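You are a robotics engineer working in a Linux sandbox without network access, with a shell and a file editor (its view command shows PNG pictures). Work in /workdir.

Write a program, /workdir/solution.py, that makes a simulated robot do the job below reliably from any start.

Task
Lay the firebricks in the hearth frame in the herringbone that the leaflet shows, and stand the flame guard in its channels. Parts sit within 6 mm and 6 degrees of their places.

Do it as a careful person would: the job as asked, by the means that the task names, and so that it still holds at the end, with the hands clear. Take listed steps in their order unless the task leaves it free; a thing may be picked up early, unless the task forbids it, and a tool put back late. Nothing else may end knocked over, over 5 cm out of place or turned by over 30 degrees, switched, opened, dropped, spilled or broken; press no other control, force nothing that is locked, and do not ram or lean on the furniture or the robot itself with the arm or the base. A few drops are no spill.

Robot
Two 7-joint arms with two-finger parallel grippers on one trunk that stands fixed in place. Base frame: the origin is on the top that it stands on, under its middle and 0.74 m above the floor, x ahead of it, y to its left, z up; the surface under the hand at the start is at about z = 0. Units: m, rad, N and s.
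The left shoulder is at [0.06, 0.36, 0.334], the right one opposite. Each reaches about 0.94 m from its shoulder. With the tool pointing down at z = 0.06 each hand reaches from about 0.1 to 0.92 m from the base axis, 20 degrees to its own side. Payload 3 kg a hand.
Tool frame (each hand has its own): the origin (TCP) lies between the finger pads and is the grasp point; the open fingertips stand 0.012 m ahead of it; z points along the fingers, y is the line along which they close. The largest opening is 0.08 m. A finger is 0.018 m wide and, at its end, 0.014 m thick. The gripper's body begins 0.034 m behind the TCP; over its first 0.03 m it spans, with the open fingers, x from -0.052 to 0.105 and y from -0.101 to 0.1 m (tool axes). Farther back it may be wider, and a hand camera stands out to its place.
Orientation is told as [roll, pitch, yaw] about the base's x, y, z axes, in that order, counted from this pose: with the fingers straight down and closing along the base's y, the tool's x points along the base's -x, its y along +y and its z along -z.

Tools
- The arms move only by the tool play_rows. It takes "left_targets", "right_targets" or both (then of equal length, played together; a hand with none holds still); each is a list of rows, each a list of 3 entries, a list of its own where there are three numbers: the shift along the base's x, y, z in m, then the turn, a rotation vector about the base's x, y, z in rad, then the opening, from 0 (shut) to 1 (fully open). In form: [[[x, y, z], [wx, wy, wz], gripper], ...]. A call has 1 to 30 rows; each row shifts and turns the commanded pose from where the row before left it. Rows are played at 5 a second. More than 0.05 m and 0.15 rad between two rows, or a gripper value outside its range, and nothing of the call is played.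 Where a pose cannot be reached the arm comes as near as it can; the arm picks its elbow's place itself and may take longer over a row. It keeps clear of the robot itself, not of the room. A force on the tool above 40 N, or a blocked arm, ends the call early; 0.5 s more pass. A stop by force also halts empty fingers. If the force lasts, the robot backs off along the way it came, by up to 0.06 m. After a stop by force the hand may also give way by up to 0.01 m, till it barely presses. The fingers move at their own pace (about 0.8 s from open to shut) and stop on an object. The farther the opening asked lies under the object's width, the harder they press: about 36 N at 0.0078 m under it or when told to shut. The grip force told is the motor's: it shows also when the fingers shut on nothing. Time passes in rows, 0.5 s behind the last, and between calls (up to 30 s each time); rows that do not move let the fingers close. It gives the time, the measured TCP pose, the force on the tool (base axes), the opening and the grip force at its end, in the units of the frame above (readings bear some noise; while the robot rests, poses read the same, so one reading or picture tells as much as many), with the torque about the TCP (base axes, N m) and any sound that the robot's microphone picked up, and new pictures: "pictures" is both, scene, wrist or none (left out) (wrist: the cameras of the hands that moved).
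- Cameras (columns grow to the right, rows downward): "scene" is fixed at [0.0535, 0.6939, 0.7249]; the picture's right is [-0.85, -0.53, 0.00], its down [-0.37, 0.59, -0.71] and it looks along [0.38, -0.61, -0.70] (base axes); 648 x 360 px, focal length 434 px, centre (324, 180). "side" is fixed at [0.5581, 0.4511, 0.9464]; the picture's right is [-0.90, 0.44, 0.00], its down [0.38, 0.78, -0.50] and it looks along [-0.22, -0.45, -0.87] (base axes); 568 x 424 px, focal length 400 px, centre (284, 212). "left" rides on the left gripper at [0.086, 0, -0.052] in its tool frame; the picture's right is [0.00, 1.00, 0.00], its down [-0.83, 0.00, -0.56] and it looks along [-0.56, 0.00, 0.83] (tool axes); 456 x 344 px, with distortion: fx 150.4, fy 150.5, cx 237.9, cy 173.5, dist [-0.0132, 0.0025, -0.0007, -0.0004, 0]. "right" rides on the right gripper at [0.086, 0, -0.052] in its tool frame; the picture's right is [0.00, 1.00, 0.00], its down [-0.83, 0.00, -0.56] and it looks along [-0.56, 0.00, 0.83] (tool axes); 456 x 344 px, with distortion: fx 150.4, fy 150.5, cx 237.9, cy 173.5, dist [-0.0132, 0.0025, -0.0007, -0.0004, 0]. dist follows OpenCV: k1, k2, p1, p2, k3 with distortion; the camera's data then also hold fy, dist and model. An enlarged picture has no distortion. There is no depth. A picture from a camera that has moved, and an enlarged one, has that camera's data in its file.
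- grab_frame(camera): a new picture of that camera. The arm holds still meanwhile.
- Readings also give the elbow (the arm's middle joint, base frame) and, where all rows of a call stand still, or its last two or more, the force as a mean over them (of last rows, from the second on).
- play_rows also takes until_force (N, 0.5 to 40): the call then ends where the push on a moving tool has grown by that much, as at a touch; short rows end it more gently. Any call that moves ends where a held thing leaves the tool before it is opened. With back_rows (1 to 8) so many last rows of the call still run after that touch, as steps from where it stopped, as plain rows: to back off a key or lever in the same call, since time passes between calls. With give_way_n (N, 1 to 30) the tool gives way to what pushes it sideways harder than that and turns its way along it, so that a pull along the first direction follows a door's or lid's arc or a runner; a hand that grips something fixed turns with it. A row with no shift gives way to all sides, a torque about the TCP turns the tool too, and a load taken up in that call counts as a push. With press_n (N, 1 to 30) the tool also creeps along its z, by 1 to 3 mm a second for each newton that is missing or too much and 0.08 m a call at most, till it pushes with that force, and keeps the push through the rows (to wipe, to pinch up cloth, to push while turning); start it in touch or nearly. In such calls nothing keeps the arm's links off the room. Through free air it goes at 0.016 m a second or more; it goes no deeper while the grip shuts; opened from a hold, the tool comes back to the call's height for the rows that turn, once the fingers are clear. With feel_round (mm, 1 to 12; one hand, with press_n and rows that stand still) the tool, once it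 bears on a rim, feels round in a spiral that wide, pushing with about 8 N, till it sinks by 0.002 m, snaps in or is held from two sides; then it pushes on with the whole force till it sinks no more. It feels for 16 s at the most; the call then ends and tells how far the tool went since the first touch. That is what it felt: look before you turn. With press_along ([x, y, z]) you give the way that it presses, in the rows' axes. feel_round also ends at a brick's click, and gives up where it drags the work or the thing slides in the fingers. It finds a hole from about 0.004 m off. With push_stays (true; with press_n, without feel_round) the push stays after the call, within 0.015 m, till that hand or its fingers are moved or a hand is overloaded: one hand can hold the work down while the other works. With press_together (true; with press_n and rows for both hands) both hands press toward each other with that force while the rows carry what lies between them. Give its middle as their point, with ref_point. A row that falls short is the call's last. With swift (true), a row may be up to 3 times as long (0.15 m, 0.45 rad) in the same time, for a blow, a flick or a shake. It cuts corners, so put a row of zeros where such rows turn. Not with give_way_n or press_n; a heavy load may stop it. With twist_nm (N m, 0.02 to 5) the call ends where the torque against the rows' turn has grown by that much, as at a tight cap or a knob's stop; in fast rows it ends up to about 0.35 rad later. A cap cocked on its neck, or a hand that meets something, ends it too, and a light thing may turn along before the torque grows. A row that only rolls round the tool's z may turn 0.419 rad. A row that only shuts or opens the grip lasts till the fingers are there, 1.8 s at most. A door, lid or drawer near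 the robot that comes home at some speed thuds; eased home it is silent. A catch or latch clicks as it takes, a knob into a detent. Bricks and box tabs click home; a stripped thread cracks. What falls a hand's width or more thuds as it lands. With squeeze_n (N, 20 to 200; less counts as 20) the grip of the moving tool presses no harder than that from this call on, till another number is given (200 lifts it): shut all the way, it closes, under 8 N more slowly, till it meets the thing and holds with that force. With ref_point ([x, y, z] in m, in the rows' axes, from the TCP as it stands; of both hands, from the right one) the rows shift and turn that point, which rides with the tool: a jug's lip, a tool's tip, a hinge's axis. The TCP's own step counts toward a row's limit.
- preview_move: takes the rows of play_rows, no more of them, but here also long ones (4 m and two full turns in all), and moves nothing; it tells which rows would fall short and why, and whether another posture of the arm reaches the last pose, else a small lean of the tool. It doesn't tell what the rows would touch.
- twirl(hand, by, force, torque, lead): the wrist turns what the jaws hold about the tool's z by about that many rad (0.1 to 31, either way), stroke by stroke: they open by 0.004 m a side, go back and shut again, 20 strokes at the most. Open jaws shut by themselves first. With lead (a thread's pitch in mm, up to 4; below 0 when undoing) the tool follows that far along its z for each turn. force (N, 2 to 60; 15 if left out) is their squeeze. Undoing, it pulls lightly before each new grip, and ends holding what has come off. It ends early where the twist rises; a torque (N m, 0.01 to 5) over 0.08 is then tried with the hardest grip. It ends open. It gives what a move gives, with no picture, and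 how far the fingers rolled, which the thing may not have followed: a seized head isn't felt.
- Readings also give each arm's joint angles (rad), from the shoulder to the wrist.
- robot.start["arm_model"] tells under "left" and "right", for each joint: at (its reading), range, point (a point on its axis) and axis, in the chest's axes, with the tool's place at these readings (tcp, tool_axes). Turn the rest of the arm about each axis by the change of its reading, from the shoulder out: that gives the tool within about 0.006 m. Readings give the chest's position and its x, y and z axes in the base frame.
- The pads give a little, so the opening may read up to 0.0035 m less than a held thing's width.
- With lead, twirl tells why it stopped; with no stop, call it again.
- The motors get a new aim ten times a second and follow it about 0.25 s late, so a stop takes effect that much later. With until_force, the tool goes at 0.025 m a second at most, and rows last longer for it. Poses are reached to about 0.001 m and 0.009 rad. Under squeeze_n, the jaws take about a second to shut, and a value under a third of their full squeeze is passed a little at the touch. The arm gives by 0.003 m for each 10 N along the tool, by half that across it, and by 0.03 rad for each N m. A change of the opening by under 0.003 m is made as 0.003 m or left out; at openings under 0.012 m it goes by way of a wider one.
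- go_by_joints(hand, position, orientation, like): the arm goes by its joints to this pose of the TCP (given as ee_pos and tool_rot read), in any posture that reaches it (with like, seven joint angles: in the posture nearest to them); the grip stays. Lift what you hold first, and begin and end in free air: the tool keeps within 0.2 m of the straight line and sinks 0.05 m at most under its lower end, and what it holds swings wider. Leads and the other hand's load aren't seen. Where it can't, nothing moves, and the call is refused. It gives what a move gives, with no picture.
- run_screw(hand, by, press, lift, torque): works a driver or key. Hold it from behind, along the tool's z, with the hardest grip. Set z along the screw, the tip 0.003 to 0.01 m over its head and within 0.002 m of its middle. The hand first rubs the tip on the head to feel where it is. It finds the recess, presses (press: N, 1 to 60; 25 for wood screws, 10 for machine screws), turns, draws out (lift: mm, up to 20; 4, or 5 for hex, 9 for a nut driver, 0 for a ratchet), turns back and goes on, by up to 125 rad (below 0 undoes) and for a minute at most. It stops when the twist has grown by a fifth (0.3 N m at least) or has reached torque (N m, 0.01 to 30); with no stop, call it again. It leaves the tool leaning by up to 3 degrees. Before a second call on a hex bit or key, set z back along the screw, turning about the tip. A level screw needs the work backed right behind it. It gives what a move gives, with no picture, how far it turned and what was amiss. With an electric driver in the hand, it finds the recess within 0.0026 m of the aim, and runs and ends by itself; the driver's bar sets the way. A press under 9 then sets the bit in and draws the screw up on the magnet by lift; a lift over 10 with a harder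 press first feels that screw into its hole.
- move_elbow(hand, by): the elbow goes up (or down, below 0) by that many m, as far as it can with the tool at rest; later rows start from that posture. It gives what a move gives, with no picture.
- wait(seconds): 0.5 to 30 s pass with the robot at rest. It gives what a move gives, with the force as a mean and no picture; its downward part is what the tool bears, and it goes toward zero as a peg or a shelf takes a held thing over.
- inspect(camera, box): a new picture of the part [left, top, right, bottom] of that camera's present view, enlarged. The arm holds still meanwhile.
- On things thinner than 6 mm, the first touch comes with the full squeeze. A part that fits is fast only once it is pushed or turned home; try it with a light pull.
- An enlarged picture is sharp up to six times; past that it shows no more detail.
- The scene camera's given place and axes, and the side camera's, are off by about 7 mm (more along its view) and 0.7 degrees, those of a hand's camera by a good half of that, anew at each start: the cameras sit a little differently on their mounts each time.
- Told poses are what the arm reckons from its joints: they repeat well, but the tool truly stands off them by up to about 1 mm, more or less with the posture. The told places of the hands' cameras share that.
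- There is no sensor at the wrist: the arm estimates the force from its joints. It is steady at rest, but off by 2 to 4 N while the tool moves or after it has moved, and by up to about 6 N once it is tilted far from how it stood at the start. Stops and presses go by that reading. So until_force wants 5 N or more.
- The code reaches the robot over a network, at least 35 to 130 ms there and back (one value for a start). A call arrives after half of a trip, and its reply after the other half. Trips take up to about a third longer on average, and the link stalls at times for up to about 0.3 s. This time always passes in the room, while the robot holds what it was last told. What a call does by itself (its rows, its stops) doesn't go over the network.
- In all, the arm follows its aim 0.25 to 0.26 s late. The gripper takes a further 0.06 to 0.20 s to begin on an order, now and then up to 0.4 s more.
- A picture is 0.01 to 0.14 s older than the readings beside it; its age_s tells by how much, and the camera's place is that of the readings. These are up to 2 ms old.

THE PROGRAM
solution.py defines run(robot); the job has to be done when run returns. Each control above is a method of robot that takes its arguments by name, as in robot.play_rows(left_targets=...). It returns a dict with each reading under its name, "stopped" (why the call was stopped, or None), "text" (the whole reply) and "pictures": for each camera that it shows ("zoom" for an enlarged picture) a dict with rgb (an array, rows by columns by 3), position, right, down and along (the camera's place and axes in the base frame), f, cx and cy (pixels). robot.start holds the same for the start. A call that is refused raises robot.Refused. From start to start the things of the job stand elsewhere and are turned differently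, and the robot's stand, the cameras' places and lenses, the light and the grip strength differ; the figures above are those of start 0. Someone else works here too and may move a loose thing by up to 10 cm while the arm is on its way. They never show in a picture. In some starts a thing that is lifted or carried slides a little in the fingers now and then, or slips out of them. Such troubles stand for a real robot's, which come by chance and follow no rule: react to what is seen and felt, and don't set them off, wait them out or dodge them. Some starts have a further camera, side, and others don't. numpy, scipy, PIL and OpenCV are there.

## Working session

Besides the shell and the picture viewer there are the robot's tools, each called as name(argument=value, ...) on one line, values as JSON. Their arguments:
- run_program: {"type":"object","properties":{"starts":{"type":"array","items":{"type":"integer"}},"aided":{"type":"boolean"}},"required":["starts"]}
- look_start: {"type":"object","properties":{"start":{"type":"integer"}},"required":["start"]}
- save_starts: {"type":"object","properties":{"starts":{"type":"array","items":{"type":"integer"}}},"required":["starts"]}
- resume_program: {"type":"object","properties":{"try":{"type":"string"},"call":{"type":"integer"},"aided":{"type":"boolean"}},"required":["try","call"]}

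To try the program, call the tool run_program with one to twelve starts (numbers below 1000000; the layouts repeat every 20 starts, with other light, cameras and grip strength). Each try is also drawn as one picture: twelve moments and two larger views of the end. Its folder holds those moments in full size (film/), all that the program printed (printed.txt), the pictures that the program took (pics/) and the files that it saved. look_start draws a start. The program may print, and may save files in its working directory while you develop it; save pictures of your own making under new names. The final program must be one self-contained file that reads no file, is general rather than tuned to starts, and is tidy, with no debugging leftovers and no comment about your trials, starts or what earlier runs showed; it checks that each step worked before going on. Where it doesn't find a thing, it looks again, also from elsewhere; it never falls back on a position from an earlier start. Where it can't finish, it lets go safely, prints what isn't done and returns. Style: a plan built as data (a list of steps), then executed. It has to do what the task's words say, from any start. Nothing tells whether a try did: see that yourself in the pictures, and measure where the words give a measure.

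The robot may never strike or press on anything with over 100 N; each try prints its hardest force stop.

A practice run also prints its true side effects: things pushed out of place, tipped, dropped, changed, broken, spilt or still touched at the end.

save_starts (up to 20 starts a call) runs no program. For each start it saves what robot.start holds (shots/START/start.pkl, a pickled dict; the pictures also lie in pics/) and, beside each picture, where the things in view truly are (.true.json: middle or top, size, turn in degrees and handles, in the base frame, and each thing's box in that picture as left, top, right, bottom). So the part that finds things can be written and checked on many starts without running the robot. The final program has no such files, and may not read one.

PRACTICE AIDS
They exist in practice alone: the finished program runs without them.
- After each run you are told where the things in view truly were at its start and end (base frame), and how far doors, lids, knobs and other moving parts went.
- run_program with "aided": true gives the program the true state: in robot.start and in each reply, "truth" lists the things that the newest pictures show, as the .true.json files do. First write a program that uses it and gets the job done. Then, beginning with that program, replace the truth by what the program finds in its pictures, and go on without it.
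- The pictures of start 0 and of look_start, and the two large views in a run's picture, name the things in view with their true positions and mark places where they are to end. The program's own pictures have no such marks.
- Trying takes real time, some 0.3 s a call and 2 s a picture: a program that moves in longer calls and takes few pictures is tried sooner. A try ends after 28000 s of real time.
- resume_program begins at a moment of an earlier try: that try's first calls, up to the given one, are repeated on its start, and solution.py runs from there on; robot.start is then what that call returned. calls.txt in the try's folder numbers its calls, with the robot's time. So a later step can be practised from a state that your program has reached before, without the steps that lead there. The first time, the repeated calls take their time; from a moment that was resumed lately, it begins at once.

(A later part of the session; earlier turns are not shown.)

```bash
cd /workdir; cat src/e_view.py src/f_find.py
```

```text
# ---------------------------------------------------------------------------------- pictures and edge fits

RED_LEVEL = 0.14
CAMERA = pose((0.086, 0, -0.052)) @ pose(turn=(0, -0.597, 0)) @ pose(turn=(0, 0, np.pi / 2))    # in the tool frame
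PALM = Boxes.spanning((-0.028, 0.028, -0.11, 0.11, -0.12, -0.032))
ROUNDING = {"clay": 0.0015, "iron": 0.0, "mirror": 0.0005}      # radius of the edges
EDGES = [(k, (k + 1) % 3, (k + 2) % 3, s, t) for k in range(3) for s in (-1, 1) for t in (-1, 1)]


@dataclass(eq=False)
class Correction:
    """What a camera's told pose is off by: for all its pictures (its mount), or for those from one pose (its stance)."""
    pose: np.ndarray = field(default_factory=lambda: np.eye(4))


def redness_of(rgb, cast=0.0):
    """About 0.28 higher on the bricks than on wood, iron and stone: in shade, and in light so bright that it bleaches them."""
    red, green, blue = cv2.split(cv2.GaussianBlur(np.asarray(rgb, np.float32), (0, 0), 1.0) + 12)
    bleached = np.clip((green - 117) / 80, 0, 1.4) * np.clip(4 - 5 * blue / red, 0, 1)
    return (np.log(red) - 1.55 * np.log(green) + 0.55 * np.log(blue) - cast) * (1 + bleached)


def aimed_at(point, yaw, pitch, reach):
    """The tool pose from which the hand camera has the point in the middle of its picture, `reach` away."""
    tool = tool_pose(0, 0, 0, yaw, pitch)
    return shifted(tool, point - apply(tool @ CAMERA, (0, 0, reach)))


class View:
    """An undistorted picture of a hand camera with its colour cast; `hand` are the parts of the hand that stand in its way."""

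    def __init__(self, picture, cast, mount, stance, hand):
        self.told = pose(picture["position"])
        self.told[:3, :3] = Rotation.from_matrix(np.array([picture["right"], picture["down"], picture["along"]]).T).as_matrix()
        self.mount, self.stance, self.hand = mount, stance, hand
        self.focal, self.centre = picture["f"], np.array([picture["cx"], picture["cy"]]) - 0.5
        self.rgb = cv2.GaussianBlur(np.asarray(picture["rgb"], np.float32), (0, 0), 0.7)
        self.redness = redness_of(picture["rgb"], cast)
        self.grey = self.rgb.mean(2)
        self.bright = np.percentile(self.grey, 80)
        self.size = np.array(self.grey.shape[::-1])

    @property
    def camera(self):
        return self.told @ self.stance.pose @ self.mount.pose

    @property
    def eye(self):
        return self.camera[:3, 3]

    def project(self, points):
        """Pixels of points, and their depths."""
        local = apply(inverse(self.camera), points)
        return self.focal * local[..., :2] / np.maximum(local[..., 2:], 1e-3) + self.centre, local[..., 2]

    def rays(self, pixels):
        pixels = np.asarray(pixels, float)
        return np.concatenate([(pixels - self.centre) / self.focal, np.ones_like(pixels[..., :1])], -1) @ self.camera[:3, :3].T

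    def at_height(self, pixels, z):
        """The points at height z that the pixels show."""
        rays = self.rays(pixels)
        return self.eye + rays * ((z - self.eye[2]) / np.minimum(rays[..., 2], -1e-3))[..., None]

    def shows(self, points, hiders, border=2.0):
        """Which points lie in the picture and are not behind the hand or the hiders."""
        pixels, depth = self.project(points)
        inside = (depth > 0.02) & ((pixels >= border) & (pixels <= self.size - 1 - border)).all(-1)
        inside[inside] = ~(self.hand + hiders).hide(points[inside], self.eye)
        return inside


def read(image, pixels):
    """The image's values at pixels (..., 2)."""
    flat = np.asarray(pixels, np.float32).reshape(-1, 2)
    padded = np.resize(flat, (len(flat) // 1000 + 1, 1000, 2))
    values = cv2.remap(image, padded, None, cv2.INTER_LINEAR, borderMode=cv2.BORDER_REPLICATE)
    return values.reshape(-1, *image.shape[2:])[:len(flat)].reshape(pixels.shape[:-1] + image.shape[2:])


def edge_samples(view, body, others):
    """Points on the body's edges that the view shows: points, normals in the picture, which are outline and which border its top."""
    eye, samples, boxes = view.eye, [], body.boxes
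    for a, half in zip(boxes.poses, boxes.halves):
        for k, i, j, s, t in EDGES:
            middle = a[:3, 3] + s * half[i] * a[:3, i] + t * half[j] * a[:3, j]
            front, back = sorted((s * a[:3, i], t * a[:3, j]), key=lambda normal: (normal @ (eye - middle) <= 0, -normal[2]))
            sight, scale = unit(eye - middle), view.focal / np.linalg.norm(eye - middle)
            outline = back @ sight <= 0
            narrowest = 2 * scale * min(s * a[:3, i] @ sight * half[j], t * a[:3, j] @ sight * half[i])
            count = int(min(40 + 200 * half[k], (half[k] - 0.001) * scale / 2))
            if front @ sight <= 0 or count < 2 or (not outline and (body.finish == "iron" or narrowest < 4)):
                continue
            across = np.cross(a[:3, k], sight)
            bulge = unit(across * np.sign(across @ (front + back)) if outline else front + back)
            line = middle + np.linspace(-1, 1, count + 2)[1:-1, None] * (half[k] - 0.001) * a[:3, k]
            traits = np.r_[ROUNDING[body.finish] * (bulge - front - back), a[:3, k], back, outline, front[2] > 0.7]
            samples.append(np.c_[line, np.tile(traits, (count, 1))])
    sharp, inset, along, outward, flags = np.split(np.concatenate(samples or [np.zeros((0, 14))]), [3, 6, 9, 12], axis=1)
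    pixels, depth = view.project(sharp)
    normals = unit(view.project(sharp + 1e-4 * along)[0] - pixels + 1e-12)[:, ::-1] * (1, -1)
    normals *= np.sign(((view.project(sharp + 1e-4 * outward)[0] - pixels) * normals).sum(1))[:, None]
    keep = view.shows(sharp + 0.0003 * unit(eye - sharp), others + boxes.grown(-0.0002), 4)
    tests = [(view.hand, 2.5, 1.0)]
    if body.finish == "iron":
        tests += [(boxes, 0.2, 1.6), (boxes + others, 2.5, 1.6), (others, -3.0, 1.6)]
    for things, aside, beyond in tests:
        keep[keep] = ~things.hide(eye + view.rays((pixels + aside * normals)[keep]) * beyond * depth[keep, None], eye)
    return (sharp + inset)[keep], normals[keep], *(flags[keep].T > 0)


def find_edges(view, pixels, normals, outline, top, finish, reach):
    """For each pixel, the offset along its normal of the most fitting edge, and that edge's strength (0 to 1)."""
    step, flank = 0.5, 6
    offsets = np.arange(-np.ceil(reach) - 3.5, np.ceil(reach) + 3.51, step)
    lines = pixels[:, None] + offsets[:, None] * normals[:, None]
    strips = lines + np.array([-1.5, 0, 1.5])[:, None, None, None] * (normals[:, ::-1] * (1, -1))[:, None]
    rgb, redness = read(view.rgb, strips).mean(0), read(view.redness, strips).mean(0)
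    slope = np.gradient(rgb, step, axis=1)
    steep = np.linalg.norm(slope, axis=2)
    inner, outer = (np.clip((np.roll(redness, n, 1) - RED_LEVEL) / 0.12 + 0.5, 0, 1) for n in (flank, -flank))
    contrast = steep / (np.maximum(np.roll(rgb, flank, 1), np.roll(rgb, -flank, 1)).mean(2) + 20)
    darker = slope.sum(2) < 0
    if finish == "clay":
        against_other = inner * (1 - outer) * np.minimum(contrast / 0.04, 1) * (0.8 + np.minimum(contrast, 0.4) / 2)
        against_red = inner * np.minimum(contrast / 0.15, 1) * np.where(darker, 1.0, 0.7)
        score = np.where(outline[:, None], np.maximum(against_other, 0.55 * against_red), 0.8 * against_red * outer)
        unshaded = np.roll(rgb[..., 0], flank, 1) / np.maximum.accumulate(rgb[..., 0] + 1, 1)
        score *= np.where(top[:, None], np.clip((unshaded - 0.5) / 0.3, 0.05, 1), 1)
    elif finish == "iron":
        score = ~darker * (1 - inner) * np.minimum(contrast / 0.3, 1) * np.minimum(np.roll(rgb, -flank, 1).mean(2) / (0.55 * view.bright), 1) ** 2
    else:
        score = np.minimum(contrast / 0.12, 1)
    peak = (steep >= np.roll(steep, 1, 1)) & (steep > np.roll(steep, -1, 1)) & (np.abs(offsets) <= reach)
    best = (peak * score * np.exp(-0.7 * (offsets / reach) ** 2)).argmax(1).clip(1, len(offsets) - 2)
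    rows = np.arange(len(pixels))
    before, at, after = (steep[rows, best + n] for n in (-1, 0, 1))
    fine = 0.5 * (before - after) / np.minimum(before - 2 * at + after, -1e-6)
    return offsets[best] + step * fine.clip(-1, 1), (peak * score)[rows, best]


def spread(across, height, lean, yaw):
    """Standard deviations of a pose, in its own axes: shifts along x, y, z and turns about them."""
    return np.array([across, across, height, lean, lean, yaw])


STANCE_ERROR = spread(0.0005, 0.0005, 0.0015, 0.0015)
MOUNT_ERROR = spread(0.004, 0.005, 0.01, 0.01)
BLEED = 0.3             # pixels by which a bright ground eats into an outline


def agreement(bodies, few=10):
    """The share of the bodies' edge points that their last fit found, less a little where there were few."""
    return sum(body.match * body.seen for body in bodies) / (sum(body.seen for body in bodies) + few)


def fit_edges(views, spreads, hiders, search, carrier=None):
    """Moves bodies so that their edges lie on those in the views, looking `search` metres to either side.

    `spreads` gives the uncertainty of each body, and of each camera correction that is to be fitted along.
    A `carrier` is one of the bodies on which all the others ride.
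    Sets each body's `seen`, the number of edge points in view, and `match`, the share of them that were found.
    """
    parts = list(spreads)
    bodies = [part for part in parts if isinstance(part, Body)]
    prior = 1 / np.concatenate(list(spreads.values())) ** 2
    moved = np.zeros(len(prior))
    for body in bodies:
        body.match, body.seen = 0.0, 0
    for share in (1.0, 0.7, 0.45, 0.25, 0.12, 0.0):
        found = []
        for body in bodies:
            others = boxes_of(b for b in bodies if b is not body) + hiders
            for view in views:
                if not view.shows(apply(body.pose, FILLING * np.abs(body.shape.corners()).max(0)), Boxes(), -20).any():
                    continue
                points, normals, outline, top = edge_samples(view, body, others)
                if not len(points):
                    continue
                pixels, depth = view.project(points)
                reach = float(np.clip(share * search * view.focal / np.median(depth), 2.5, 40))
                miss, strength = find_edges(view, pixels, normals, outline, top, body.finish, reach)
                miss += outline * BLEED * (body.finish != "mirror")
                pull = np.c_[normals * view.focal, -((pixels - view.centre) * normals).sum(1)] / depth[:, None]
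                pull = pull @ view.camera[:3, :3].T
                row = np.zeros((len(points), len(parts), 6))
                for part in (body, carrier, view.stance, view.mount):
                    if part in spreads:
                        axes, sign = (part.pose, 1) if part in bodies else (view.camera, -1)
                        local = sign * pull @ axes[:3, :3]
                        row[:, parts.index(part)] = np.c_[local, np.cross(apply(inverse(axes), points), local)]
                found.append((row.reshape(len(points), -1), miss, strength, outline, np.full(len(points), parts.index(body)),
                              np.full(len(points), 0.3 * reach)))
        if not found:
            return
        rows, misses, strengths, outlines, owners, scales = map(np.concatenate, zip(*found))
        change = np.zeros(len(prior))
        for loosen in (3.0, 2.0, 1.4, 1.0, 1.0):
            trust = strengths / (1 + ((misses - rows @ change) / (loosen * scales)) ** 2) ** 1.5 / 1.5 ** 2
            change = np.linalg.solve(rows.T @ (trust[:, None] * rows) + np.diag(prior), rows.T @ (trust * misses) - prior * moved)
        moved += change
        for part, (shift, turn) in zip(parts, change.reshape(-1, 2, 3)):
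            step = part.pose @ pose(shift, turn) @ inverse(part.pose)
            for rider in bodies if part is carrier else [part]:
                rider.pose = tidy(step @ rider.pose)
    hits = (np.abs(misses - rows @ change) < 1.8) & (strengths > 0.15)
    for body in bodies:
        own = (owners == parts.index(body)) & (outlines | hits)
        body.seen, body.match = int(own.sum()), float(hits[own].sum() / max(own.sum(), 1))


# ---------------------------------------------------------------------------------- finding things

GRID = 0.002
WORKTOP = (0.10, 0.66, -0.70, 0.70)
LOOSE = spread(0.005, 0.006, 0.15, 0.08)
ON_TABLE = spread(0.004, 0.0003, 0.001, 0.02)
IN_PLACE = spread(0.0004, 0.0001, 0.001, 0.004)
IN_POSTS = np.array([0.0007, 0.0003, 0.0002, 0.01, 0.001, 0.002])


class PlanView:
    """Pictures laid onto a level plane, on a grid whose rows go with x and whose columns go with y."""

    def __init__(self, views, z, hiders, area=WORKTOP):
        x, y = np.meshgrid(np.arange(area[0], area[1], GRID), np.arange(area[2], area[3], GRID), indexing="ij")
        self.views, self.points = views, np.dstack([x, y, np.full(x.shape, z)])
        self.pixels = [view.project(self.points)[0] for view in views]
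        self.shown = np.array([view.shows(self.points, hiders) for view in views])

    def layers(self, image_of):
        return np.array([read(image_of(view), pixels) for view, pixels in zip(self.views, self.pixels)])

    @staticmethod
    def agreed(layers, valid, otherwise=0.0):
        """The least value that any valid layer gives."""
        return np.where(valid.any(0), np.where(valid, layers, np.inf).min(0), otherwise).astype(np.float32)

    def mean(self, layers):
        return ((layers * self.shown).sum(0) / np.maximum(self.shown.sum(0), 1)).astype(np.float32)

    def peaks(self, terms, turns, count):
        """The best (score, pose) of a pattern. Each term is (image, weight, spans to cover, spans to leave out)."""
        size = int(np.hypot(*np.abs([span for term in terms for span in term[2]]).reshape(-1, 2, 2).max((0, 2))) / GRID) + 1
        u, v = np.mgrid[-size:size + 1, -size:size + 1] * GRID
        best, best_turn = np.full(self.points.shape[:2], -9.0), np.zeros(self.points.shape[:2])
        for turn in turns:
            x, y = u * np.cos(turn) + v * np.sin(turn), v * np.cos(turn) - u * np.sin(turn)

            def within(spans):
                return sum((x >= x0) & (x <= x1) & (y >= y0) & (y <= y1) for x0, x1, y0, y1 in spans) > 0

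            score = 0
            for image, weight, cover, leave in terms:
                mask = (within(cover) > within(leave)).astype(np.float32)
                score = score + cv2.filter2D(image, -1, weight * mask / mask.sum(), borderType=cv2.BORDER_CONSTANT)
            best_turn[score > best] = turn
            best = np.maximum(best, score)
        tops = np.argwhere(best >= cv2.dilate(best, np.ones((9, 9))))
        tops = tops[np.argsort(-best[tuple(tops.T)])[:count]]
        return [(best[i, j], flat_pose(*self.points[i, j], best_turn[i, j])) for i, j in tops]


def oblong(half_x, half_y, more=0.0):
    return [(-half_x - more, half_x + more, -half_y - more, half_y + more)]


def darkness(view):
    return np.clip((0.62 - view.grey / view.bright) / 0.3, 0, 1) * (view.redness < RED_LEVEL)


def clay(view):
    return np.clip((view.redness - RED_LEVEL) / 0.1 + 0.5, 0, 1)


def creases(view):
    log = np.log(view.grey + 15)
    return np.minimum(np.hypot(*np.gradient(log)) / 0.06, 1)


def refit(views, body, other_poses, uncertainty, hiders, search):
    """Fits the body from where it is thought to be. Unless that is borne out well, it tries the other poses too and keeps the best fit."""
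    fits = []
    for guess in (body.pose, *other_poses):
        fits.append(Body(body.shape, guess, body.finish))
        for reach in (search, search / 2):
            fit_edges(views, {fits[-1]: uncertainty}, hiders, reach)
        if fits[0].match > 0.95:
            break
    best = max(fits, key=lambda fit: agreement([fit]))
    body.pose, body.match, body.seen = best.pose, best.match, best.seen


def frame_guesses(views, hiders):
    """Rough poses that the frame may have: an oblong of iron, or of iron and bricks, with its channels at either side."""
    plan = PlanView(views, 0.014, hiders)
    filled = plan.agreed(np.maximum(plan.layers(darkness), plan.layers(clay)), plan.shown)
    outline = oblong(0.130, 0.114)
    terms = [(filled, 1.0, outline, oblong(0.130, 0.114, -0.008)), (filled, -1.0, oblong(0.130, 0.114, 0.010), outline)]
    _, middle = plan.peaks(terms, np.arange(0, np.pi, 0.04), 1)[0]
    return [middle @ flat_pose(0, 0, -0.014, turn) @ pose((0, back, 0)) for turn in (0, np.pi) for back in (-0.002, -0.009, -0.016)]


def guard_guesses(views, hiders, area):
    """Where the guard may stand in its holders: a bright line, with a dark post under each end."""
    low, high = (PlanView(views, BOARD_TOP + z, hiders, area) for z in (POST_HEIGHT / 2, 2 * GUARD.halves[0, 2]))
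    dark = cv2.morphologyEx(-low.mean(low.layers(lambda view: np.log(view.rgb[..., 0] + 15))), cv2.MORPH_TOPHAT, np.ones((15, 15)))
    dark = np.minimum(dark / 0.8, 1) * low.mean(1 - low.layers(clay))
    bright = high.mean([cv2.morphologyEx(layer, cv2.MORPH_TOPHAT, np.ones((5, 5)))
                        for layer in high.layers(lambda view: np.log(view.rgb[..., 2] + 15))])
    bright = np.minimum(bright / 0.2, 1)
    ends = [(-0.114, -0.098, -0.005, 0.005), (0.098, 0.114, -0.005, 0.005)]
    terms = [(dark, 1.0, ends, []), (dark, -1.0, oblong(0.08, 0.01), []), (high.agreed(high.layers(clay), high.shown), -1.0, oblong(0.11, 0.003), []),
             (bright, 1.0, oblong(0.11, 0.0015), []), (bright, -1.0, oblong(0.11, 0.01), oblong(0.11, 0.005))]
    return [raised(top, -GUARD.halves[0, 2]) for _, top in high.peaks(terms, np.arange(0, np.pi, 0.015), 5)]


def fit_guard(views, guess, hiders):
    """The guard and its holders, fitted from a guess of the guard's pose."""
    guard, holders = Body(GUARD, guess, "mirror"), Body(POSTS, guess @ inverse(GUARD_IN_POSTS), "iron")
    for search in (0.008, 0.003):
        fit_edges(views, {holders: ON_TABLE, guard: IN_POSTS}, hiders, search, holders)
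    return guard, holders


def find_side_wall(view):
    """The y at which the top meets the wall on the right, which shows as a dark line along its whole length; None if there is none."""
    plan = PlanView([view], 0.0, Boxes(), (0.14, 0.48, -0.80, -0.48))
    shade = cv2.blur(plan.layers(lambda view: np.log(view.grey + 15))[0], (1, 9))
    line = np.percentile(plan.shown[0] * cv2.morphologyEx(shade, cv2.MORPH_BLACKHAT, np.ones((1, 11))), 25, axis=0)
    return plan.points[0, line.argmax(), 1] if line.max() > 0.08 else None


def find_bricks(views, wanted, known, hiders, tops, area=WORKTOP):
    """Bricks other than the known ones whose top faces lie near these heights; `wanted` says how many of each length."""
    guesses, found, behind = [], [], boxes_of(known)
    for top in tops:
        plan = PlanView(views, top, hiders + behind, area)
        telling = plan.shown.copy()
        for view, layer in zip(views, telling):
            layer[layer] = ~behind.hide(view.at_height(view.project(plan.points[layer])[0], 0.0), view.eye)
        red = plan.layers(clay)
        red = np.where(telling.any(0), plan.agreed(red, telling), 0.6 * plan.agreed(red, plan.shown))
        edges = plan.mean([cv2.dilate(layer, np.ones((2, 2))) for layer in plan.layers(creases)])
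        for cells in (c for c in wanted if wanted[c] > 0):
            face = new_brick(cells, np.eye(4)).half[:2]
            terms = [(red, 1.0, oblong(*face, -0.001), []), (red, -0.45, oblong(*face, 0.006), oblong(*face, 0.001)),
                     (edges, 0.4, oblong(*face, 0.0015), oblong(*face, -0.0015)), (edges, -0.4, oblong(*face, -0.005), [])]
            guesses += [(score + 0.1 * cells, new_brick(cells, shifted(at, (0, 0, -HALF_HEIGHT))))
                        for score, at in plan.peaks(terms, np.arange(0, cells * np.pi / 2, np.pi / 40), 8 + 3 * wanted[cells]) if score > 0.4]
    for _, brick in sorted(guesses, key=lambda guess: -guess[0]):
        if sum(b.cells == brick.cells for b in found) >= wanted[brick.cells] or brick.boxes.gap_to(boxes_of(found)) < -0.008:
            continue
        others = boxes_of(found) + behind
        fit_edges(views, {brick: LOOSE}, hiders + others, 0.007)
        if is_brick(views, brick, hiders + others) and brick.boxes.gap_to(others) > -0.005:
            found.append(brick)
    return found


def is_brick(views, brick, hiders):
    """Whether the views bear out a fitted brick: its edges are there, and its top is red and has no joint."""
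    top = apply(brick.pose, FILLING[FILLING[:, 2] > 0] * (brick.half - (0.005, 0.005, -0.0003)))
    reds = np.concatenate([read(view.redness, view.project(top)[0])[view.shows(top, hiders)] for view in views])
    return brick.match > 0.6 and brick.seen > 20 and len(reds) > 30 and (reds > 0.7 * RED_LEVEL).mean() > 0.93


def red_patches(view):
    """The corners of the red patches that might be the leaflet's plan of the hearth, the squarest first."""
    mask = cv2.morphologyEx((view.redness > RED_LEVEL).astype(np.uint8), cv2.MORPH_CLOSE, np.ones((int(view.focal / 100) + 2,) * 2))
    patches = []
    for contour in cv2.findContours(mask, cv2.RETR_EXTERNAL, cv2.CHAIN_APPROX_NONE)[0]:
        pixels = contour[:, 0].astype(float)
        rays = view.rays(pixels)
        right, up = -rays[:, 1] / rays[:, 0], rays[:, 2] / rays[:, 0]
        corners = pixels[[(s * right + t * up).argmax() for t in (-1, 1) for s in (-1, 1)]]
        corners += 0.5 * np.sign(corners - corners.mean(0))
        points = view.at_height(corners, PANEL[:, 2])
        misfit = np.abs((points - points.mean(0)) - (PANEL - PANEL.mean(0))).max()
        if misfit < 0.02:
            patches.append((misfit, corners))
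    return [corners for _, corners in sorted(patches, key=lambda patch: patch[0])]


def leaflet_pose(view, corners):
    points = view.at_height(corners, PANEL[:, 2])
    x, y, _ = points[0] + points[2] - points[1] - points[3]
    turn = flat_pose(0, 0, 0, np.arctan2(-x, y))
    return shifted(turn, points.mean(0) - apply(turn, PANEL.mean(0)))


def read_pattern(view, corners):
    """The places of the bricks, from the light joints in the leaflet's plan; None where they cannot be made out."""
    size = 40
    to_plan = cv2.getPerspectiveTransform(corners.astype(np.float32), np.float32([(0, 0), (COLUMNS, 0), (0, ROWS), (COLUMNS, ROWS)]) * size)
    plan = cv2.warpPerspective(view.rgb[..., 1], to_plan, (COLUMNS * size, ROWS * size))
    borders = []
    for row, column, (columns, rows) in itertools.product(range(ROWS), range(COLUMNS), ((2, 1), (1, 2))):
        if column + columns <= COLUMNS and row + rows <= ROWS:
            pair = plan[row * size:(row + rows) * size, column * size:(column + columns) * size]
            profile = (pair if columns == 2 else pair.T)[8:-8, size - 12:size + 12].mean(0)
            borders.append((profile[6:-6].max() - np.median(profile), Place(column, row, columns, rows)))
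    borders.sort(key=lambda border: border[0])
    places = [place for _, place in borders[:BRICKS[2]]]
    covered = {(p.column + i, p.row + j) for p in places for i in range(p.columns) for j in range(p.rows)}
    if len(covered) < 2 * BRICKS[2] or borders[BRICKS[2]][0] < 1.5 * borders[BRICKS[2] - 1][0]:
        return None
    return places + [Place(i, j, 1, 1) for i in range(COLUMNS) for j in range(ROWS) if (i, j) not in covered]
```

```bash
cd /workdir; cat src/g_hand.py
```

```text
# ---------------------------------------------------------------------------------- moving the hands

@dataclass
class Scene:
    """What is known of the room and of the things in it. `wall` is the side wall's y; `laid` gives the brick at each filled place."""
    wall: float = NEAREST_WALL
    leaflet: Body = None
    frame: Body = None
    holders: Body = None
    guard: Body = None
    guard_stands: bool = False
    loose: list = field(default_factory=list)
    laid: dict = field(default_factory=dict)

    @property
    def room(self):
        room = TABLE + TRUNK + SIDE_WALL.at(pose((0, self.wall, 0)))
        return room + (LEAFLET + BACK_WALL).at(self.leaflet.pose) if self.leaflet else room

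    def things(self, *without):
        things = [self.frame, self.holders, self.guard, *self.loose, *self.laid.values()]
        return boxes_of(thing for thing in things if thing and thing not in without)

    def obstacles(self, *without):
        return self.room + self.things(*without)

    def hiders(self, *without):
        """What may stand in a camera's way."""
        return self.leaflet.boxes + self.things(*without)


def glide(a, b, step=0.04, long_way=False):
    """The poses of the rows that lead from a to b."""
    swing = wrap(yaw_of(b) - yaw_of(a))
    swing -= long_way * np.copysign(2 * np.pi, swing)
    lean = turn_between(a, flat_pose(0, 0, 0, -swing) @ b)
    count = int(max(distance(a, b) / step, (abs(swing) + np.linalg.norm(lean)) / 0.13)) + 1
    return [flat_pose(*(a[:3, 3] + t * (b[:3, 3] - a[:3, 3])), t * swing) @ pose(turn=t * lean) @ shifted(a, -a[:3, 3])
            for t in np.arange(1, count + 1) / count]


def hand_boxes(opening):
    return HAND_BODY + finger_boxes(opening)


class Hand:
    """One arm with its gripper and camera. `load` is the body that it holds, `held` that body's pose in the tool frame."""

    def __init__(self, robot, side, readings, scene):
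        self.robot, self.side, self.readings, self.scene = robot, side, readings, scene
        chest = pose(readings["chest position"])
        chest[:3, :3] = np.array(readings["chest axes"]).T
        self.arm = Arm(readings["arm_model"][side], chest)
        self.lens = readings["pictures"][side]
        self.cast = float(np.median(redness_of(self.lens["rgb"])))
        self.mount, self.stance = Correction(), Correction()
        self.rest = tool_pose(0.40, self.arm.shoulder[1], 0.45)
        self.resting = min(self.arm.postures(self.rest), key=self.strain)
        self.calibrated = False
        self.other = self.load = self.held = None
        self.gap = MAX_OPENING

    @property
    def pose(self):
        result = pose(self.readings[f"{self.side}_ee_pos"])
        result[:3, :3] = Rotation.from_euler("xyz", self.readings[f"{self.side}_tool_rot"]).as_matrix()
        return result @ FINGERS_DOWN

    @property
    def joints(self):
        return np.array(self.readings[f"{self.side}_joint angles"])

    @property
    def opening(self):
        return self.readings[f"{self.side}_opening"]

    @property
    def shell(self):
        """The hand and its load, in the tool frame."""
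        return hand_boxes(max(self.gap, self.opening)) + (self.load.shape.at(self.held) if self.load else Boxes())

    # ---- looking

    def look(self, points=None, margin=6):
        """A picture of all that the camera sees, or one enlarged to these points."""
        size = np.array(self.lens["rgb"].shape[1::-1])
        box = [0, 0, *size]
        if points is not None:
            local = apply(inverse(self.pose @ CAMERA @ self.mount.pose), points)
            pixels = self.lens["f"] * local[:, :2] / np.maximum(local[:, 2:], 0.01) + (self.lens["cx"], self.lens["cy"])
            low, high = (pixels.min(0) - margin).clip(0, size), (pixels.max(0) + margin).clip(0, size)
            half = size / 2 * np.clip(((high - low) / size).max(), 1 / 6, 1)
            middle = ((low + high) / 2).clip(half, size - half)
            box = [*(middle - half), *(middle + half)]
        picture = self.robot.inspect(camera=self.side, box=[int(round(v)) for v in box])["pictures"]["zoom"]
        return View(picture, self.cast, self.mount, self.stance, (finger_boxes(self.opening).grown(0.0015) + PALM).at(self.pose))

    def views(self, points):
        return [self.look(), self.look(points)]

    # ---- single moves

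    def command(self, control, **arguments):
        reply = control(**arguments)
        self.readings.update(reply)
        self.stance = Correction()
        if self.load:
            self.load.pose = self.pose @ self.held
        stopped = reply["stopped"] or ""
        if self.load and ("left the tool" in stopped or self.opening < 0.001):
            self.load = None
            raise Trouble(f"the {self.side} hand has lost what it held")
        if stopped:
            raise (Touch if "force" in stopped else Trouble)(f"the {self.side} hand was {stopped}")

    def rows(self, path):
        return {f"{self.side}_targets": [[(b[:3, 3] - a[:3, 3]).tolist(), turn_between(a, b).tolist(), self.gap / MAX_OPENING]
                                         for a, b in zip([self.pose] + path, path)]}

    def follow(self, path, **options):
        for first in range(0, len(path), 30):
            part = path[first:first + 30]
            self.command(self.robot.play_rows, **self.rows(part), **options)
            if distance(self.pose, part[-1]) > 0.006 or angle(self.pose, part[-1]) > 0.05:
                raise Trouble(f"the {self.side} arm fell short")

    def move(self, goal, step=0.02, **options):
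        self.follow(glide(self.pose, goal, step) + [goal], **options)

    def settle(self, goal):
        """Takes out what is left of a move's error."""
        for _ in range(3):
            if distance(self.pose, goal) > 0.0003 or angle(self.pose, goal) > 0.003:
                self.move(goal, 0.005)

    def feel_to(self, goal, force=12):
        """Moves slowly, so that a touch stops the hand gently."""
        self.move(goal, 0.003, until_force=force)

    def touch(self, farthest, force=7, step=0.002):
        """Moves until the hand, or what it holds, bears on something. Tells whether it did."""
        try:
            self.move(farthest, step, until_force=force)
        except Touch:
            return True
        return False

    def open(self, gap):
        self.gap, self.load = gap, None
        self.follow([self.pose] * 2)

    def shut(self):
        self.gap = 0.0
        self.follow([self.pose] * 2)

    def set_down(self):
        """Lowers the load until it bears on something, lets it go and rises."""
        self.touch(raised(self.pose, -self.load.boxes.corners()[:, 2].min() - 0.004))
        self.open(min(self.opening + 0.016, MAX_OPENING))
        self.move(raised(self.pose, 0.04), 0.01)

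    def hold(self, body):
        self.load, self.held = body, inverse(self.pose) @ body.pose

    # ---- postures and routes

    def slack(self, joints, others=None):
        """The room that postures have to spare toward the arm itself, the other arm and the room."""
        arm, balls = self.arm, self.arm.balls(joints)
        other = self.other.arm.balls(self.other.joints if others is None else others)
        outer = (arm.links >= 2) & (arm.links <= 7)
        return np.min([arm.own_gap(joints, balls) - 0.029, arm.gap_to_balls(joints, balls, other, self.other.arm.radii) - 0.03,
                       (self.scene.room.distance_to(balls[..., outer, :]) - arm.radii[outer]).min(-1) - 0.025], 0)

    def strain(self, joints):
        """How awkward postures are: about 0.5 with the elbow up, 2 with the wrist turned over."""
        ends = np.minimum(joints - self.arm.low, self.arm.high - joints)
        return 0.3 * np.abs(joints[..., 2]) + 0.6 * np.abs(joints[..., 4]) + 2 * np.maximum(0.25 - ends, 0).sum(-1)

    def track(self, joints, path, others=None):
        """The postures along a path from these joints; None where the arm cannot follow it freely."""
        postures = self.arm.track(joints, path) if path else joints[None]
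        if postures is None:
            return None
        slack = self.slack(np.vstack([joints, postures]), others)
        return postures if slack.min() > min(0.0, slack[0] - 0.002) else None

    def postures(self, goal, then=(), others=None):
        """Pairs (effort, posture) at the goal from which the arm can go on along `then`, the easiest first."""
        joints = self.arm.postures(goal)
        slack = self.slack(joints, others) if len(joints) else np.zeros(0)
        efforts, last = self.strain(joints) + 20 * np.maximum(0.015 - slack, 0), np.inf
        for k in sorted(np.flatnonzero(slack > 0), key=lambda k: efforts[k])[:40]:
            if np.abs(joints[k] - last).max() > 0.15:
                last = joints[k]
                if self.track(last, list(then), others) is not None:
                    yield efforts[k], last

    def effort(self, goal, then=()):
        """How awkward it is to be at the goal and go on along `then` while the other arm rests; infinite if it cannot be done."""
        return next(self.postures(goal, then, self.other.resting), [np.inf])[0]

    def allowed(self, path):
        """Asks the robot whether it can follow the path."""
        thinned = path[::-1 - len(path) // 30][::-1]
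        return not path or "fall short" not in self.robot.preview_move(**self.rows(thinned))["text"]

    def routes(self, goal):
        """Paths to the goal, up, across and down, on which the hand and its load touch nothing; the lowest first."""
        start, shell, things = self.pose, self.shell, self.scene.obstacles(self.load)
        step = 0.025 if self.load else 0.04
        for height, detour, long_way in itertools.product((0.0, 0.075, 0.095, 0.125, 0.18, 0.32), (False, True), (False, True)):
            a, b = (raised(end, max(0.0, height - end[2, 3])) for end in (start, goal))
            across = glide(a, b, step, long_way)
            if detour:
                middle = across[len(across) // 2]
                middle = shifted(middle, (0.37 - middle[0, 3], 0, 0))
                across = glide(a, middle, step) + glide(middle, b, step)
            if all(shell.at(tool).gap_to(things) > 0.009 for tool in across[::-1] + [a]):
                yield glide(start, a, 0.02) + [a] + across + [b] + glide(b, goal, 0.025)

    def sweep(self, start, goal):
        """Postures by way of which the arm gets from one posture to another untouched; None if the search finds none."""
        shell, things = self.shell, self.scene.obstacles(self.load)
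        least_slack = min(0.0, self.slack(np.array([start, goal])).min()) - 0.004
        least_gap = min(0.015, *(shell.at(self.arm.forward(end)).gap_to(things) - 0.002 for end in (start, goal)))

        def free(a, b):
            between = np.linspace(a, b, int(np.abs(b - a).max() / 0.05) + 2)
            return self.slack(between).min() > least_slack and all(shell.at(tool).gap_to(things) > least_gap for tool in self.arm.forward(between))

        if least_gap < 0.005:
            return None
        dice, trees, found = np.random.default_rng(0), ([[start]], [[goal]]), [start, goal] if free(start, goal) else None
        for n in range(0 if found else 400):
            branch = trees[n % 2][dice.integers(len(trees[n % 2]))]
            step = dice.normal((0, -0.15, 0, -0.15, 0, 0, 0), 0.25) + dice.uniform(0, 0.4) * ((goal, start)[n % 2] - branch[-1])
            branch = branch + [np.clip(branch[-1] + step, self.arm.low + 0.08, self.arm.high - 0.08)]
            if free(*branch[-2:]):
                trees[n % 2].append(branch)
                nearest = min(trees[1 - n % 2], key=lambda other: np.linalg.norm(other[-1] - branch[-1]))
                if free(branch[-1], nearest[-1]):
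                    found = (branch + nearest[::-1])[::(1, -1)[n % 2]]
                    break
        stops = []
        while found and len(found) > 1:
            skip = next(k for k in range(len(found) - 1, 0, -1) if k == 1 or free(found[0], found[k]))
            stops += list(np.linspace(found[0], found[skip], int(np.abs(found[skip] - found[0]).max() / 0.9) + 2)[1:])
            found = found[skip:]
        return stops or None

    def swing(self, posture):
        """Rises clear of the things and goes by the joints into the posture. Tells whether there was a way."""
        for rise in (0.0, 0.03) if self.pose[2, 3] > 0.12 else (0.03, 0.0):
            climb = glide(self.pose, raised(self.pose, rise), 0.01) if rise else []
            start = self.track(self.joints, [self.pose] + climb)
            stops = start is not None and self.sweep(start[-1], posture)
            if stops and self.allowed(climb):
                self.follow(climb)
                break
        else:
            return False
        for stop in stops:
            tool = self.arm.forward(stop)
            orientation = Rotation.from_matrix((tool @ FINGERS_DOWN)[:3, :3]).as_euler("xyz")
            try:
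                self.command(self.robot.go_by_joints, hand=self.side, position=tool[:3, 3].tolist(),
                             orientation=orientation.tolist(), like=stop.tolist())
            except self.robot.Refused:
                return False
        return True

    def travel(self, choices):
        """Goes to one of the choices (goal, then), so that the arm can go on along `then`. Gives that choice's index."""
        best = {k: found for k, choice in enumerate(choices) for found in itertools.islice(self.postures(*choice), 1)}
        order = sorted(best, key=lambda k: 2 * best[k][0] + 0.3 * abs(best[k][1][6] - self.joints[6]))
        for k in order:
            goal, then = choices[k]
            for path in itertools.islice(self.routes(goal), 8):
                postures = self.track(self.joints, path + list(then))
                if postures is not None and self.strain(postures[len(path) - 1]) < best[k][0] + 0.6 and self.allowed(path + list(then)):
                    self.follow(path)
                    return k
        for k, above in itertools.product(order, (0.03, 0.0, 0.08)):
            goal, then = choices[k]
            descent = glide(raised(goal, above), goal, 0.015)
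            for _, posture in itertools.islice(self.postures(raised(goal, above), descent + list(then)), 3):
                if self.swing(posture) and self.allowed(descent + list(then)):
                    self.follow(descent)
                    return k
        raise Trouble(f"the {self.side} arm finds no way")

    def go(self, goal):
        self.travel([(goal, ())])

    @property
    def parked(self):
        return np.abs(self.joints - self.resting).max() < 0.1

    def park(self):
        """Takes the arm out of the other's way, always in the same posture."""
        if not self.parked and not self.swing(self.resting):
            self.go(self.rest)
```

```bash
cd /workdir; cat src/h_survey.py
```

```text
# ---------------------------------------------------------------------------------- looking round

BOARDS = {"right": 0.28, "left": 0.91}      # about how far from the side wall the parts boards lie


def patch(x, y, half_x, half_y):
    return np.array([x, y, 0.02]) + CORNERS * (half_x, half_y, 0)


class Survey:
    """Finds the room and the things in it, and keeps the scene up to date."""

    def __init__(self, scene, left, right):
        self.scene, self.left, self.right = scene, left, right
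        self.places, self.leaflet_views = [], []
        self.wall_known = self.frame_known = self.parts_known = self.checked = False
        self.rounds = 0

    def views_from(self, hand, tools, points):
        """Views of the points from each of the tool poses that the hand can get to."""
        hand.other.park()
        hand.gap, views = MAX_OPENING, []
        for tool in tools:
            if hand.shell.at(tool).gap_to(self.scene.obstacles()) > 0.012 and hand.effort(tool) < np.inf:
                hand.go(tool)
                views += hand.views(points)
        if not views:
            raise Trouble(f"the {hand.side} hand finds no place to look from")
        return views

    def read_leaflet(self):
        hand = self.right
        hand.other.park()
        for x, y in ((0.42, -0.15), (0.38, -0.28), (0.38, 0.0), (0.32, -0.15)):
            hand.go(tool_pose(x, y, 0.27, 0, -0.45))
            wide = hand.look()
            for rough in red_patches(wide)[:3]:
                close = hand.look(wide.at_height(rough, PANEL[:, 2]))
                for corners in red_patches(close)[:1]:
                    places = read_pattern(close, corners)
                    if places:
                        self.places, self.leaflet_views = laying_order(places), [wide]
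                        self.scene.leaflet = Body(SHEET, leaflet_pose(close, corners), "mirror")
                        return
        raise Trouble("the leaflet's plan cannot be made out")

    def find_frame(self):
        scene = self.scene
        y = scene.leaflet.position[1]
        for x, aside, yaw in ((0.35, 0, 0), (0.33, -0.12, 0.6), (0.33, 0.12, -0.3)):
            views = self.views_from(self.right, [aimed_at((x, y + aside, 0), yaw, 0.45, 0.33)], patch(x, y + aside, 0.2, 0.25))
            if not (scene.frame and self.fit_hearth(views, [scene.frame.pose], (0.005,), 0.8)):
                if not self.fit_hearth(views, frame_guesses(views, scene.leaflet.boxes), (0.01, 0.005), 0.7):
                    continue
            self.frame_known = True
            return
        raise Trouble("the hearth frame is not to be seen")

    def fit_hearth(self, views, guesses, searches, enough):
        """Fits the frame, with the bricks that lie in it, from each guess. Keeps the best fit if its agreement is enough."""
        scene, fits = self.scene, []
        hiders = scene.hiders(scene.frame, *scene.laid.values())
        for guess in guesses:
            frame = Body(FRAME, flat_pose(*guess[:2, 3], 0, yaw_of(guess)), "iron")
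            bricks = [new_brick(brick.cells, frame.pose @ inverse(scene.frame.pose) @ brick.pose) for brick in scene.laid.values()]
            for search in searches:
                fit_edges(views, {frame: spread(search / 2, 0.001, 0.003, 3 * search), **{brick: IN_PLACE for brick in bricks}}, hiders, search, frame)
            fits.append([frame, *bricks])
        frame, *bricks = best = max(fits, key=agreement)
        if agreement(best) < enough:
            return False
        scene.frame = frame
        for laid, brick in zip(scene.laid.values(), bricks):
            laid.pose = brick.pose
        return True

    def follow_hearth(self, views):
        if not self.fit_hearth(views, [self.scene.frame.pose], (0.004,), 0.6):
            raise Trouble("the frame is not where it was")

    def frame_views(self, hand, stands):
        frame = self.scene.frame
        x, y, _ = frame.position - hand.arm.shoulder
        tools = [aimed_at(frame.position, np.arctan2(y, x) / 2 + yaw, pitch, 0.25) for yaw, pitch in stands]
        return self.views_from(hand, tools, frame.boxes.corners())

    def calibrate(self, hand):
        """Finds how the hand's camera sits on its mount, from views of the frame."""
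        frame = self.scene.frame
        views = self.frame_views(hand, ((0.9, 0.35), (0, 0.1), (-0.9, 0.35)))
        frame.pose = flat_pose(*frame.position[:2], 0, yaw_of(frame.pose))
        for search in (0.012, 0.005):
            fit_edges(views, {frame: ON_TABLE, hand.mount: MOUNT_ERROR}, self.scene.hiders(frame), search)
        fit_edges(views, {frame: ON_TABLE, hand.mount: MOUNT_ERROR, **{view.stance: STANCE_ERROR for view in views}}, self.scene.hiders(frame), 0.002)
        if frame.match < 0.85 or len(views) < 4:
            hand.mount.pose = np.eye(4)
            raise Trouble(f"the {hand.side} camera's views of the frame do not agree")
        hand.calibrated = True
        if hand is self.right:
            fit_edges(self.leaflet_views + views[::2], {self.scene.leaflet: spread(0.008, 0.0005, 0.002, 0.03)}, Boxes(), 0.012)

    def find_wall(self):
        for x, y, pitch in ((0.38, -0.34, 0.35), (0.42, -0.30, 0.55), (0.36, -0.30, 0.15)):
            self.right.other.park()
            self.right.go(aimed_at((x, y, 0), 0, pitch, 0.33))
            wall = find_side_wall(self.right.look())
            if wall:
                self.scene.wall, self.wall_known = wall, True
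                return
        raise Trouble("the side wall is not to be seen")

    def board_middle(self, hand):
        return np.array([0.37, self.scene.wall + BOARDS[hand.side], BOARD_TOP])

    def board_views(self, hand):
        """Views of the hand's side of the table; from elsewhere in each round."""
        x, y, _ = self.board_middle(hand)
        inward, height = -np.sign(y) * (0.0, 0.5, 0.25)[self.rounds % 3], (0.0, 0.05, 0.1)[self.rounds % 3]
        tools = [aimed_at((x + ahead, y, 0), inward, pitch, 0.31 + height) for ahead, pitch in ((0.05, 0.55), (-0.01, 0.2))]
        return self.views_from(hand, tools, patch(x, y, 0.17, 0.22))

    def check_hearth(self):
        """Looks over the hearth; a brick that does not lie at its place counts as loose again. Gives the views."""
        scene = self.scene
        views = self.frame_views(self.right, ((0.5, 0.45), (-0.4, 0.3)))
        self.follow_hearth(views)
        for place, brick in list(scene.laid.items()):
            if not self.is_seated(views, place, brick):
                del scene.laid[place]
                self.parts_known = False
        self.checked = scene.guard_stands and len(scene.laid) == len(self.places)
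        return views

    def find_parts(self):
        """Checks which places are filled, and finds the guard and all bricks that are not in place."""
        scene = self.scene
        right, middle, left = self.board_views(self.right), self.check_hearth(), self.board_views(self.left)
        self.rounds += 1
        y = scene.frame.position[1]
        areas = [(right, (0.10, 0.66, -0.72, y - 0.1)), (left, (0.10, 0.66, y + 0.1, 0.72)), (middle, (0.10, 0.60, y - 0.2, y + 0.2))]
        if not scene.guard_stands:
            hiders = scene.leaflet.boxes + scene.frame.boxes.grown(0.01)
            fits = [fit_guard(views, guess, hiders) for views, area in areas[:2] for guess in guard_guesses(views, hiders, area)]
            guard, holders = max(fits, key=lambda fit: agreement(fit, 60))
            if agreement([guard, holders], 60) < 0.6:
                raise Trouble("the flame guard is not to be seen")
            scene.guard, scene.holders = guard, holders
        scene.loose = []
        for top, (views, area) in itertools.product((0.028, 0.048), areas):
            known = scene.loose + list(scene.laid.values())
            wanted = {cells: count - sum(brick.cells == cells for brick in known) for cells, count in BRICKS.items()}
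            if any(wanted.values()):
                scene.loose += find_bricks(views, wanted, known, scene.hiders(*known), [top], area)
        for place, brick in itertools.product(self.places, list(scene.loose)):
            if (place not in scene.laid and brick.cells == place.cells and distance(brick.pose, scene.frame.pose @ place.pose) < 0.012
                    and self.is_seated(middle, place, brick)):
                scene.loose.remove(brick)
                scene.laid[place] = brick
        self.parts_known = len(scene.loose) + len(scene.laid) == len(self.places) or self.rounds % 3 == 0

    @staticmethod
    def guard_views(hand, guard):
        """Views of the standing guard's face and of its two ends."""
        hand.other.park()
        hand.gap = MAX_OPENING
        hand.travel([(aimed_at(guard.position, yaw_of(guard.pose) + side * (np.pi / 2 + aside), pitch, 0.2), ())
                     for side in (-1, 1) for aside, pitch in ((0, 0), (0.25, 0.2), (-0.25, 0.2))])
        ends = [apply(guard.pose, CORNERS * (0.02, 0.02, 0.03) + (side * 0.105, 0, 0)) for side in (-1, 1)]
        return [hand.look(points) for points in (guard.boxes.grown(0.01).corners(), *ends)]

    def measure_guard(self, hand):
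        """Finds exactly where the guard stands in its holders."""
        scene = self.scene
        guard, holders = fit_guard(self.guard_views(hand, scene.guard), scene.guard.pose, scene.hiders(scene.guard, scene.holders))
        if agreement([guard, holders]) < 0.7:
            raise Trouble("the guard is not where it was")
        scene.guard, scene.holders = guard, holders

    def guard_stands(self, hand):
        """Looks whether the guard stands in the frame's channels."""
        scene, guard = self.scene, self.scene.guard
        views = self.guard_views(hand, guard)
        fit_edges(views, {guard: spread(0.0015, 0.001, 0.01, 0.005)}, scene.hiders(guard), 0.003)
        off = inverse(scene.frame.pose @ GUARD_IN_FRAME) @ guard.pose
        scene.guard_stands = guard.match > 0.65 and np.linalg.norm(off[:3, 3]) < 0.004 and tilt_of(off) < 0.05
        return scene.guard_stands

    def is_seated(self, views, place, brick):
        """Fits the brick to the views, and tells whether it lies flat at its place."""
        hiders, seat = self.scene.hiders(brick), self.scene.frame.pose @ place.pose
        off = inverse(seat) @ brick.pose
        flat = new_brick(brick.cells, seat @ flat_pose(*off[:2, 3], 0, yaw_of(off)))
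        refit(views, flat, [seat], spread(0.001, 0.0004, 0.003, 0.02), hiders, 0.002)
        if flat.match < 0.95:
            x, y, _ = 0.15 * brick.half
            leaning = [seat @ pose((0, 0, lift), 0.15 * np.array(axis)) for lift, axis in ((y, (1, 0, 0)), (y, (-1, 0, 0)), (x, (0, 1, 0)), (x, (0, -1, 0)))]
            refit(views, brick, leaning, LOOSE / 3, hiders, 0.003)
            if brick.match > flat.match + 0.2 and brick.boxes.corners()[:, 2].max() > seat[2, 3] + HALF_HEIGHT + 0.005:
                return False
        off = inverse(seat) @ flat.pose
        if not is_brick(views, flat, hiders) or np.hypot(*off[:2, 3]) > 0.005 or abs(wrap(yaw_of(off), place.cells * np.pi / 2)) > 0.08:
            return False
        brick.pose, brick.match, brick.seen = seat @ flat_pose(*off[:2, 3], 0, yaw_of(off)), flat.match, flat.seen
        return True
```

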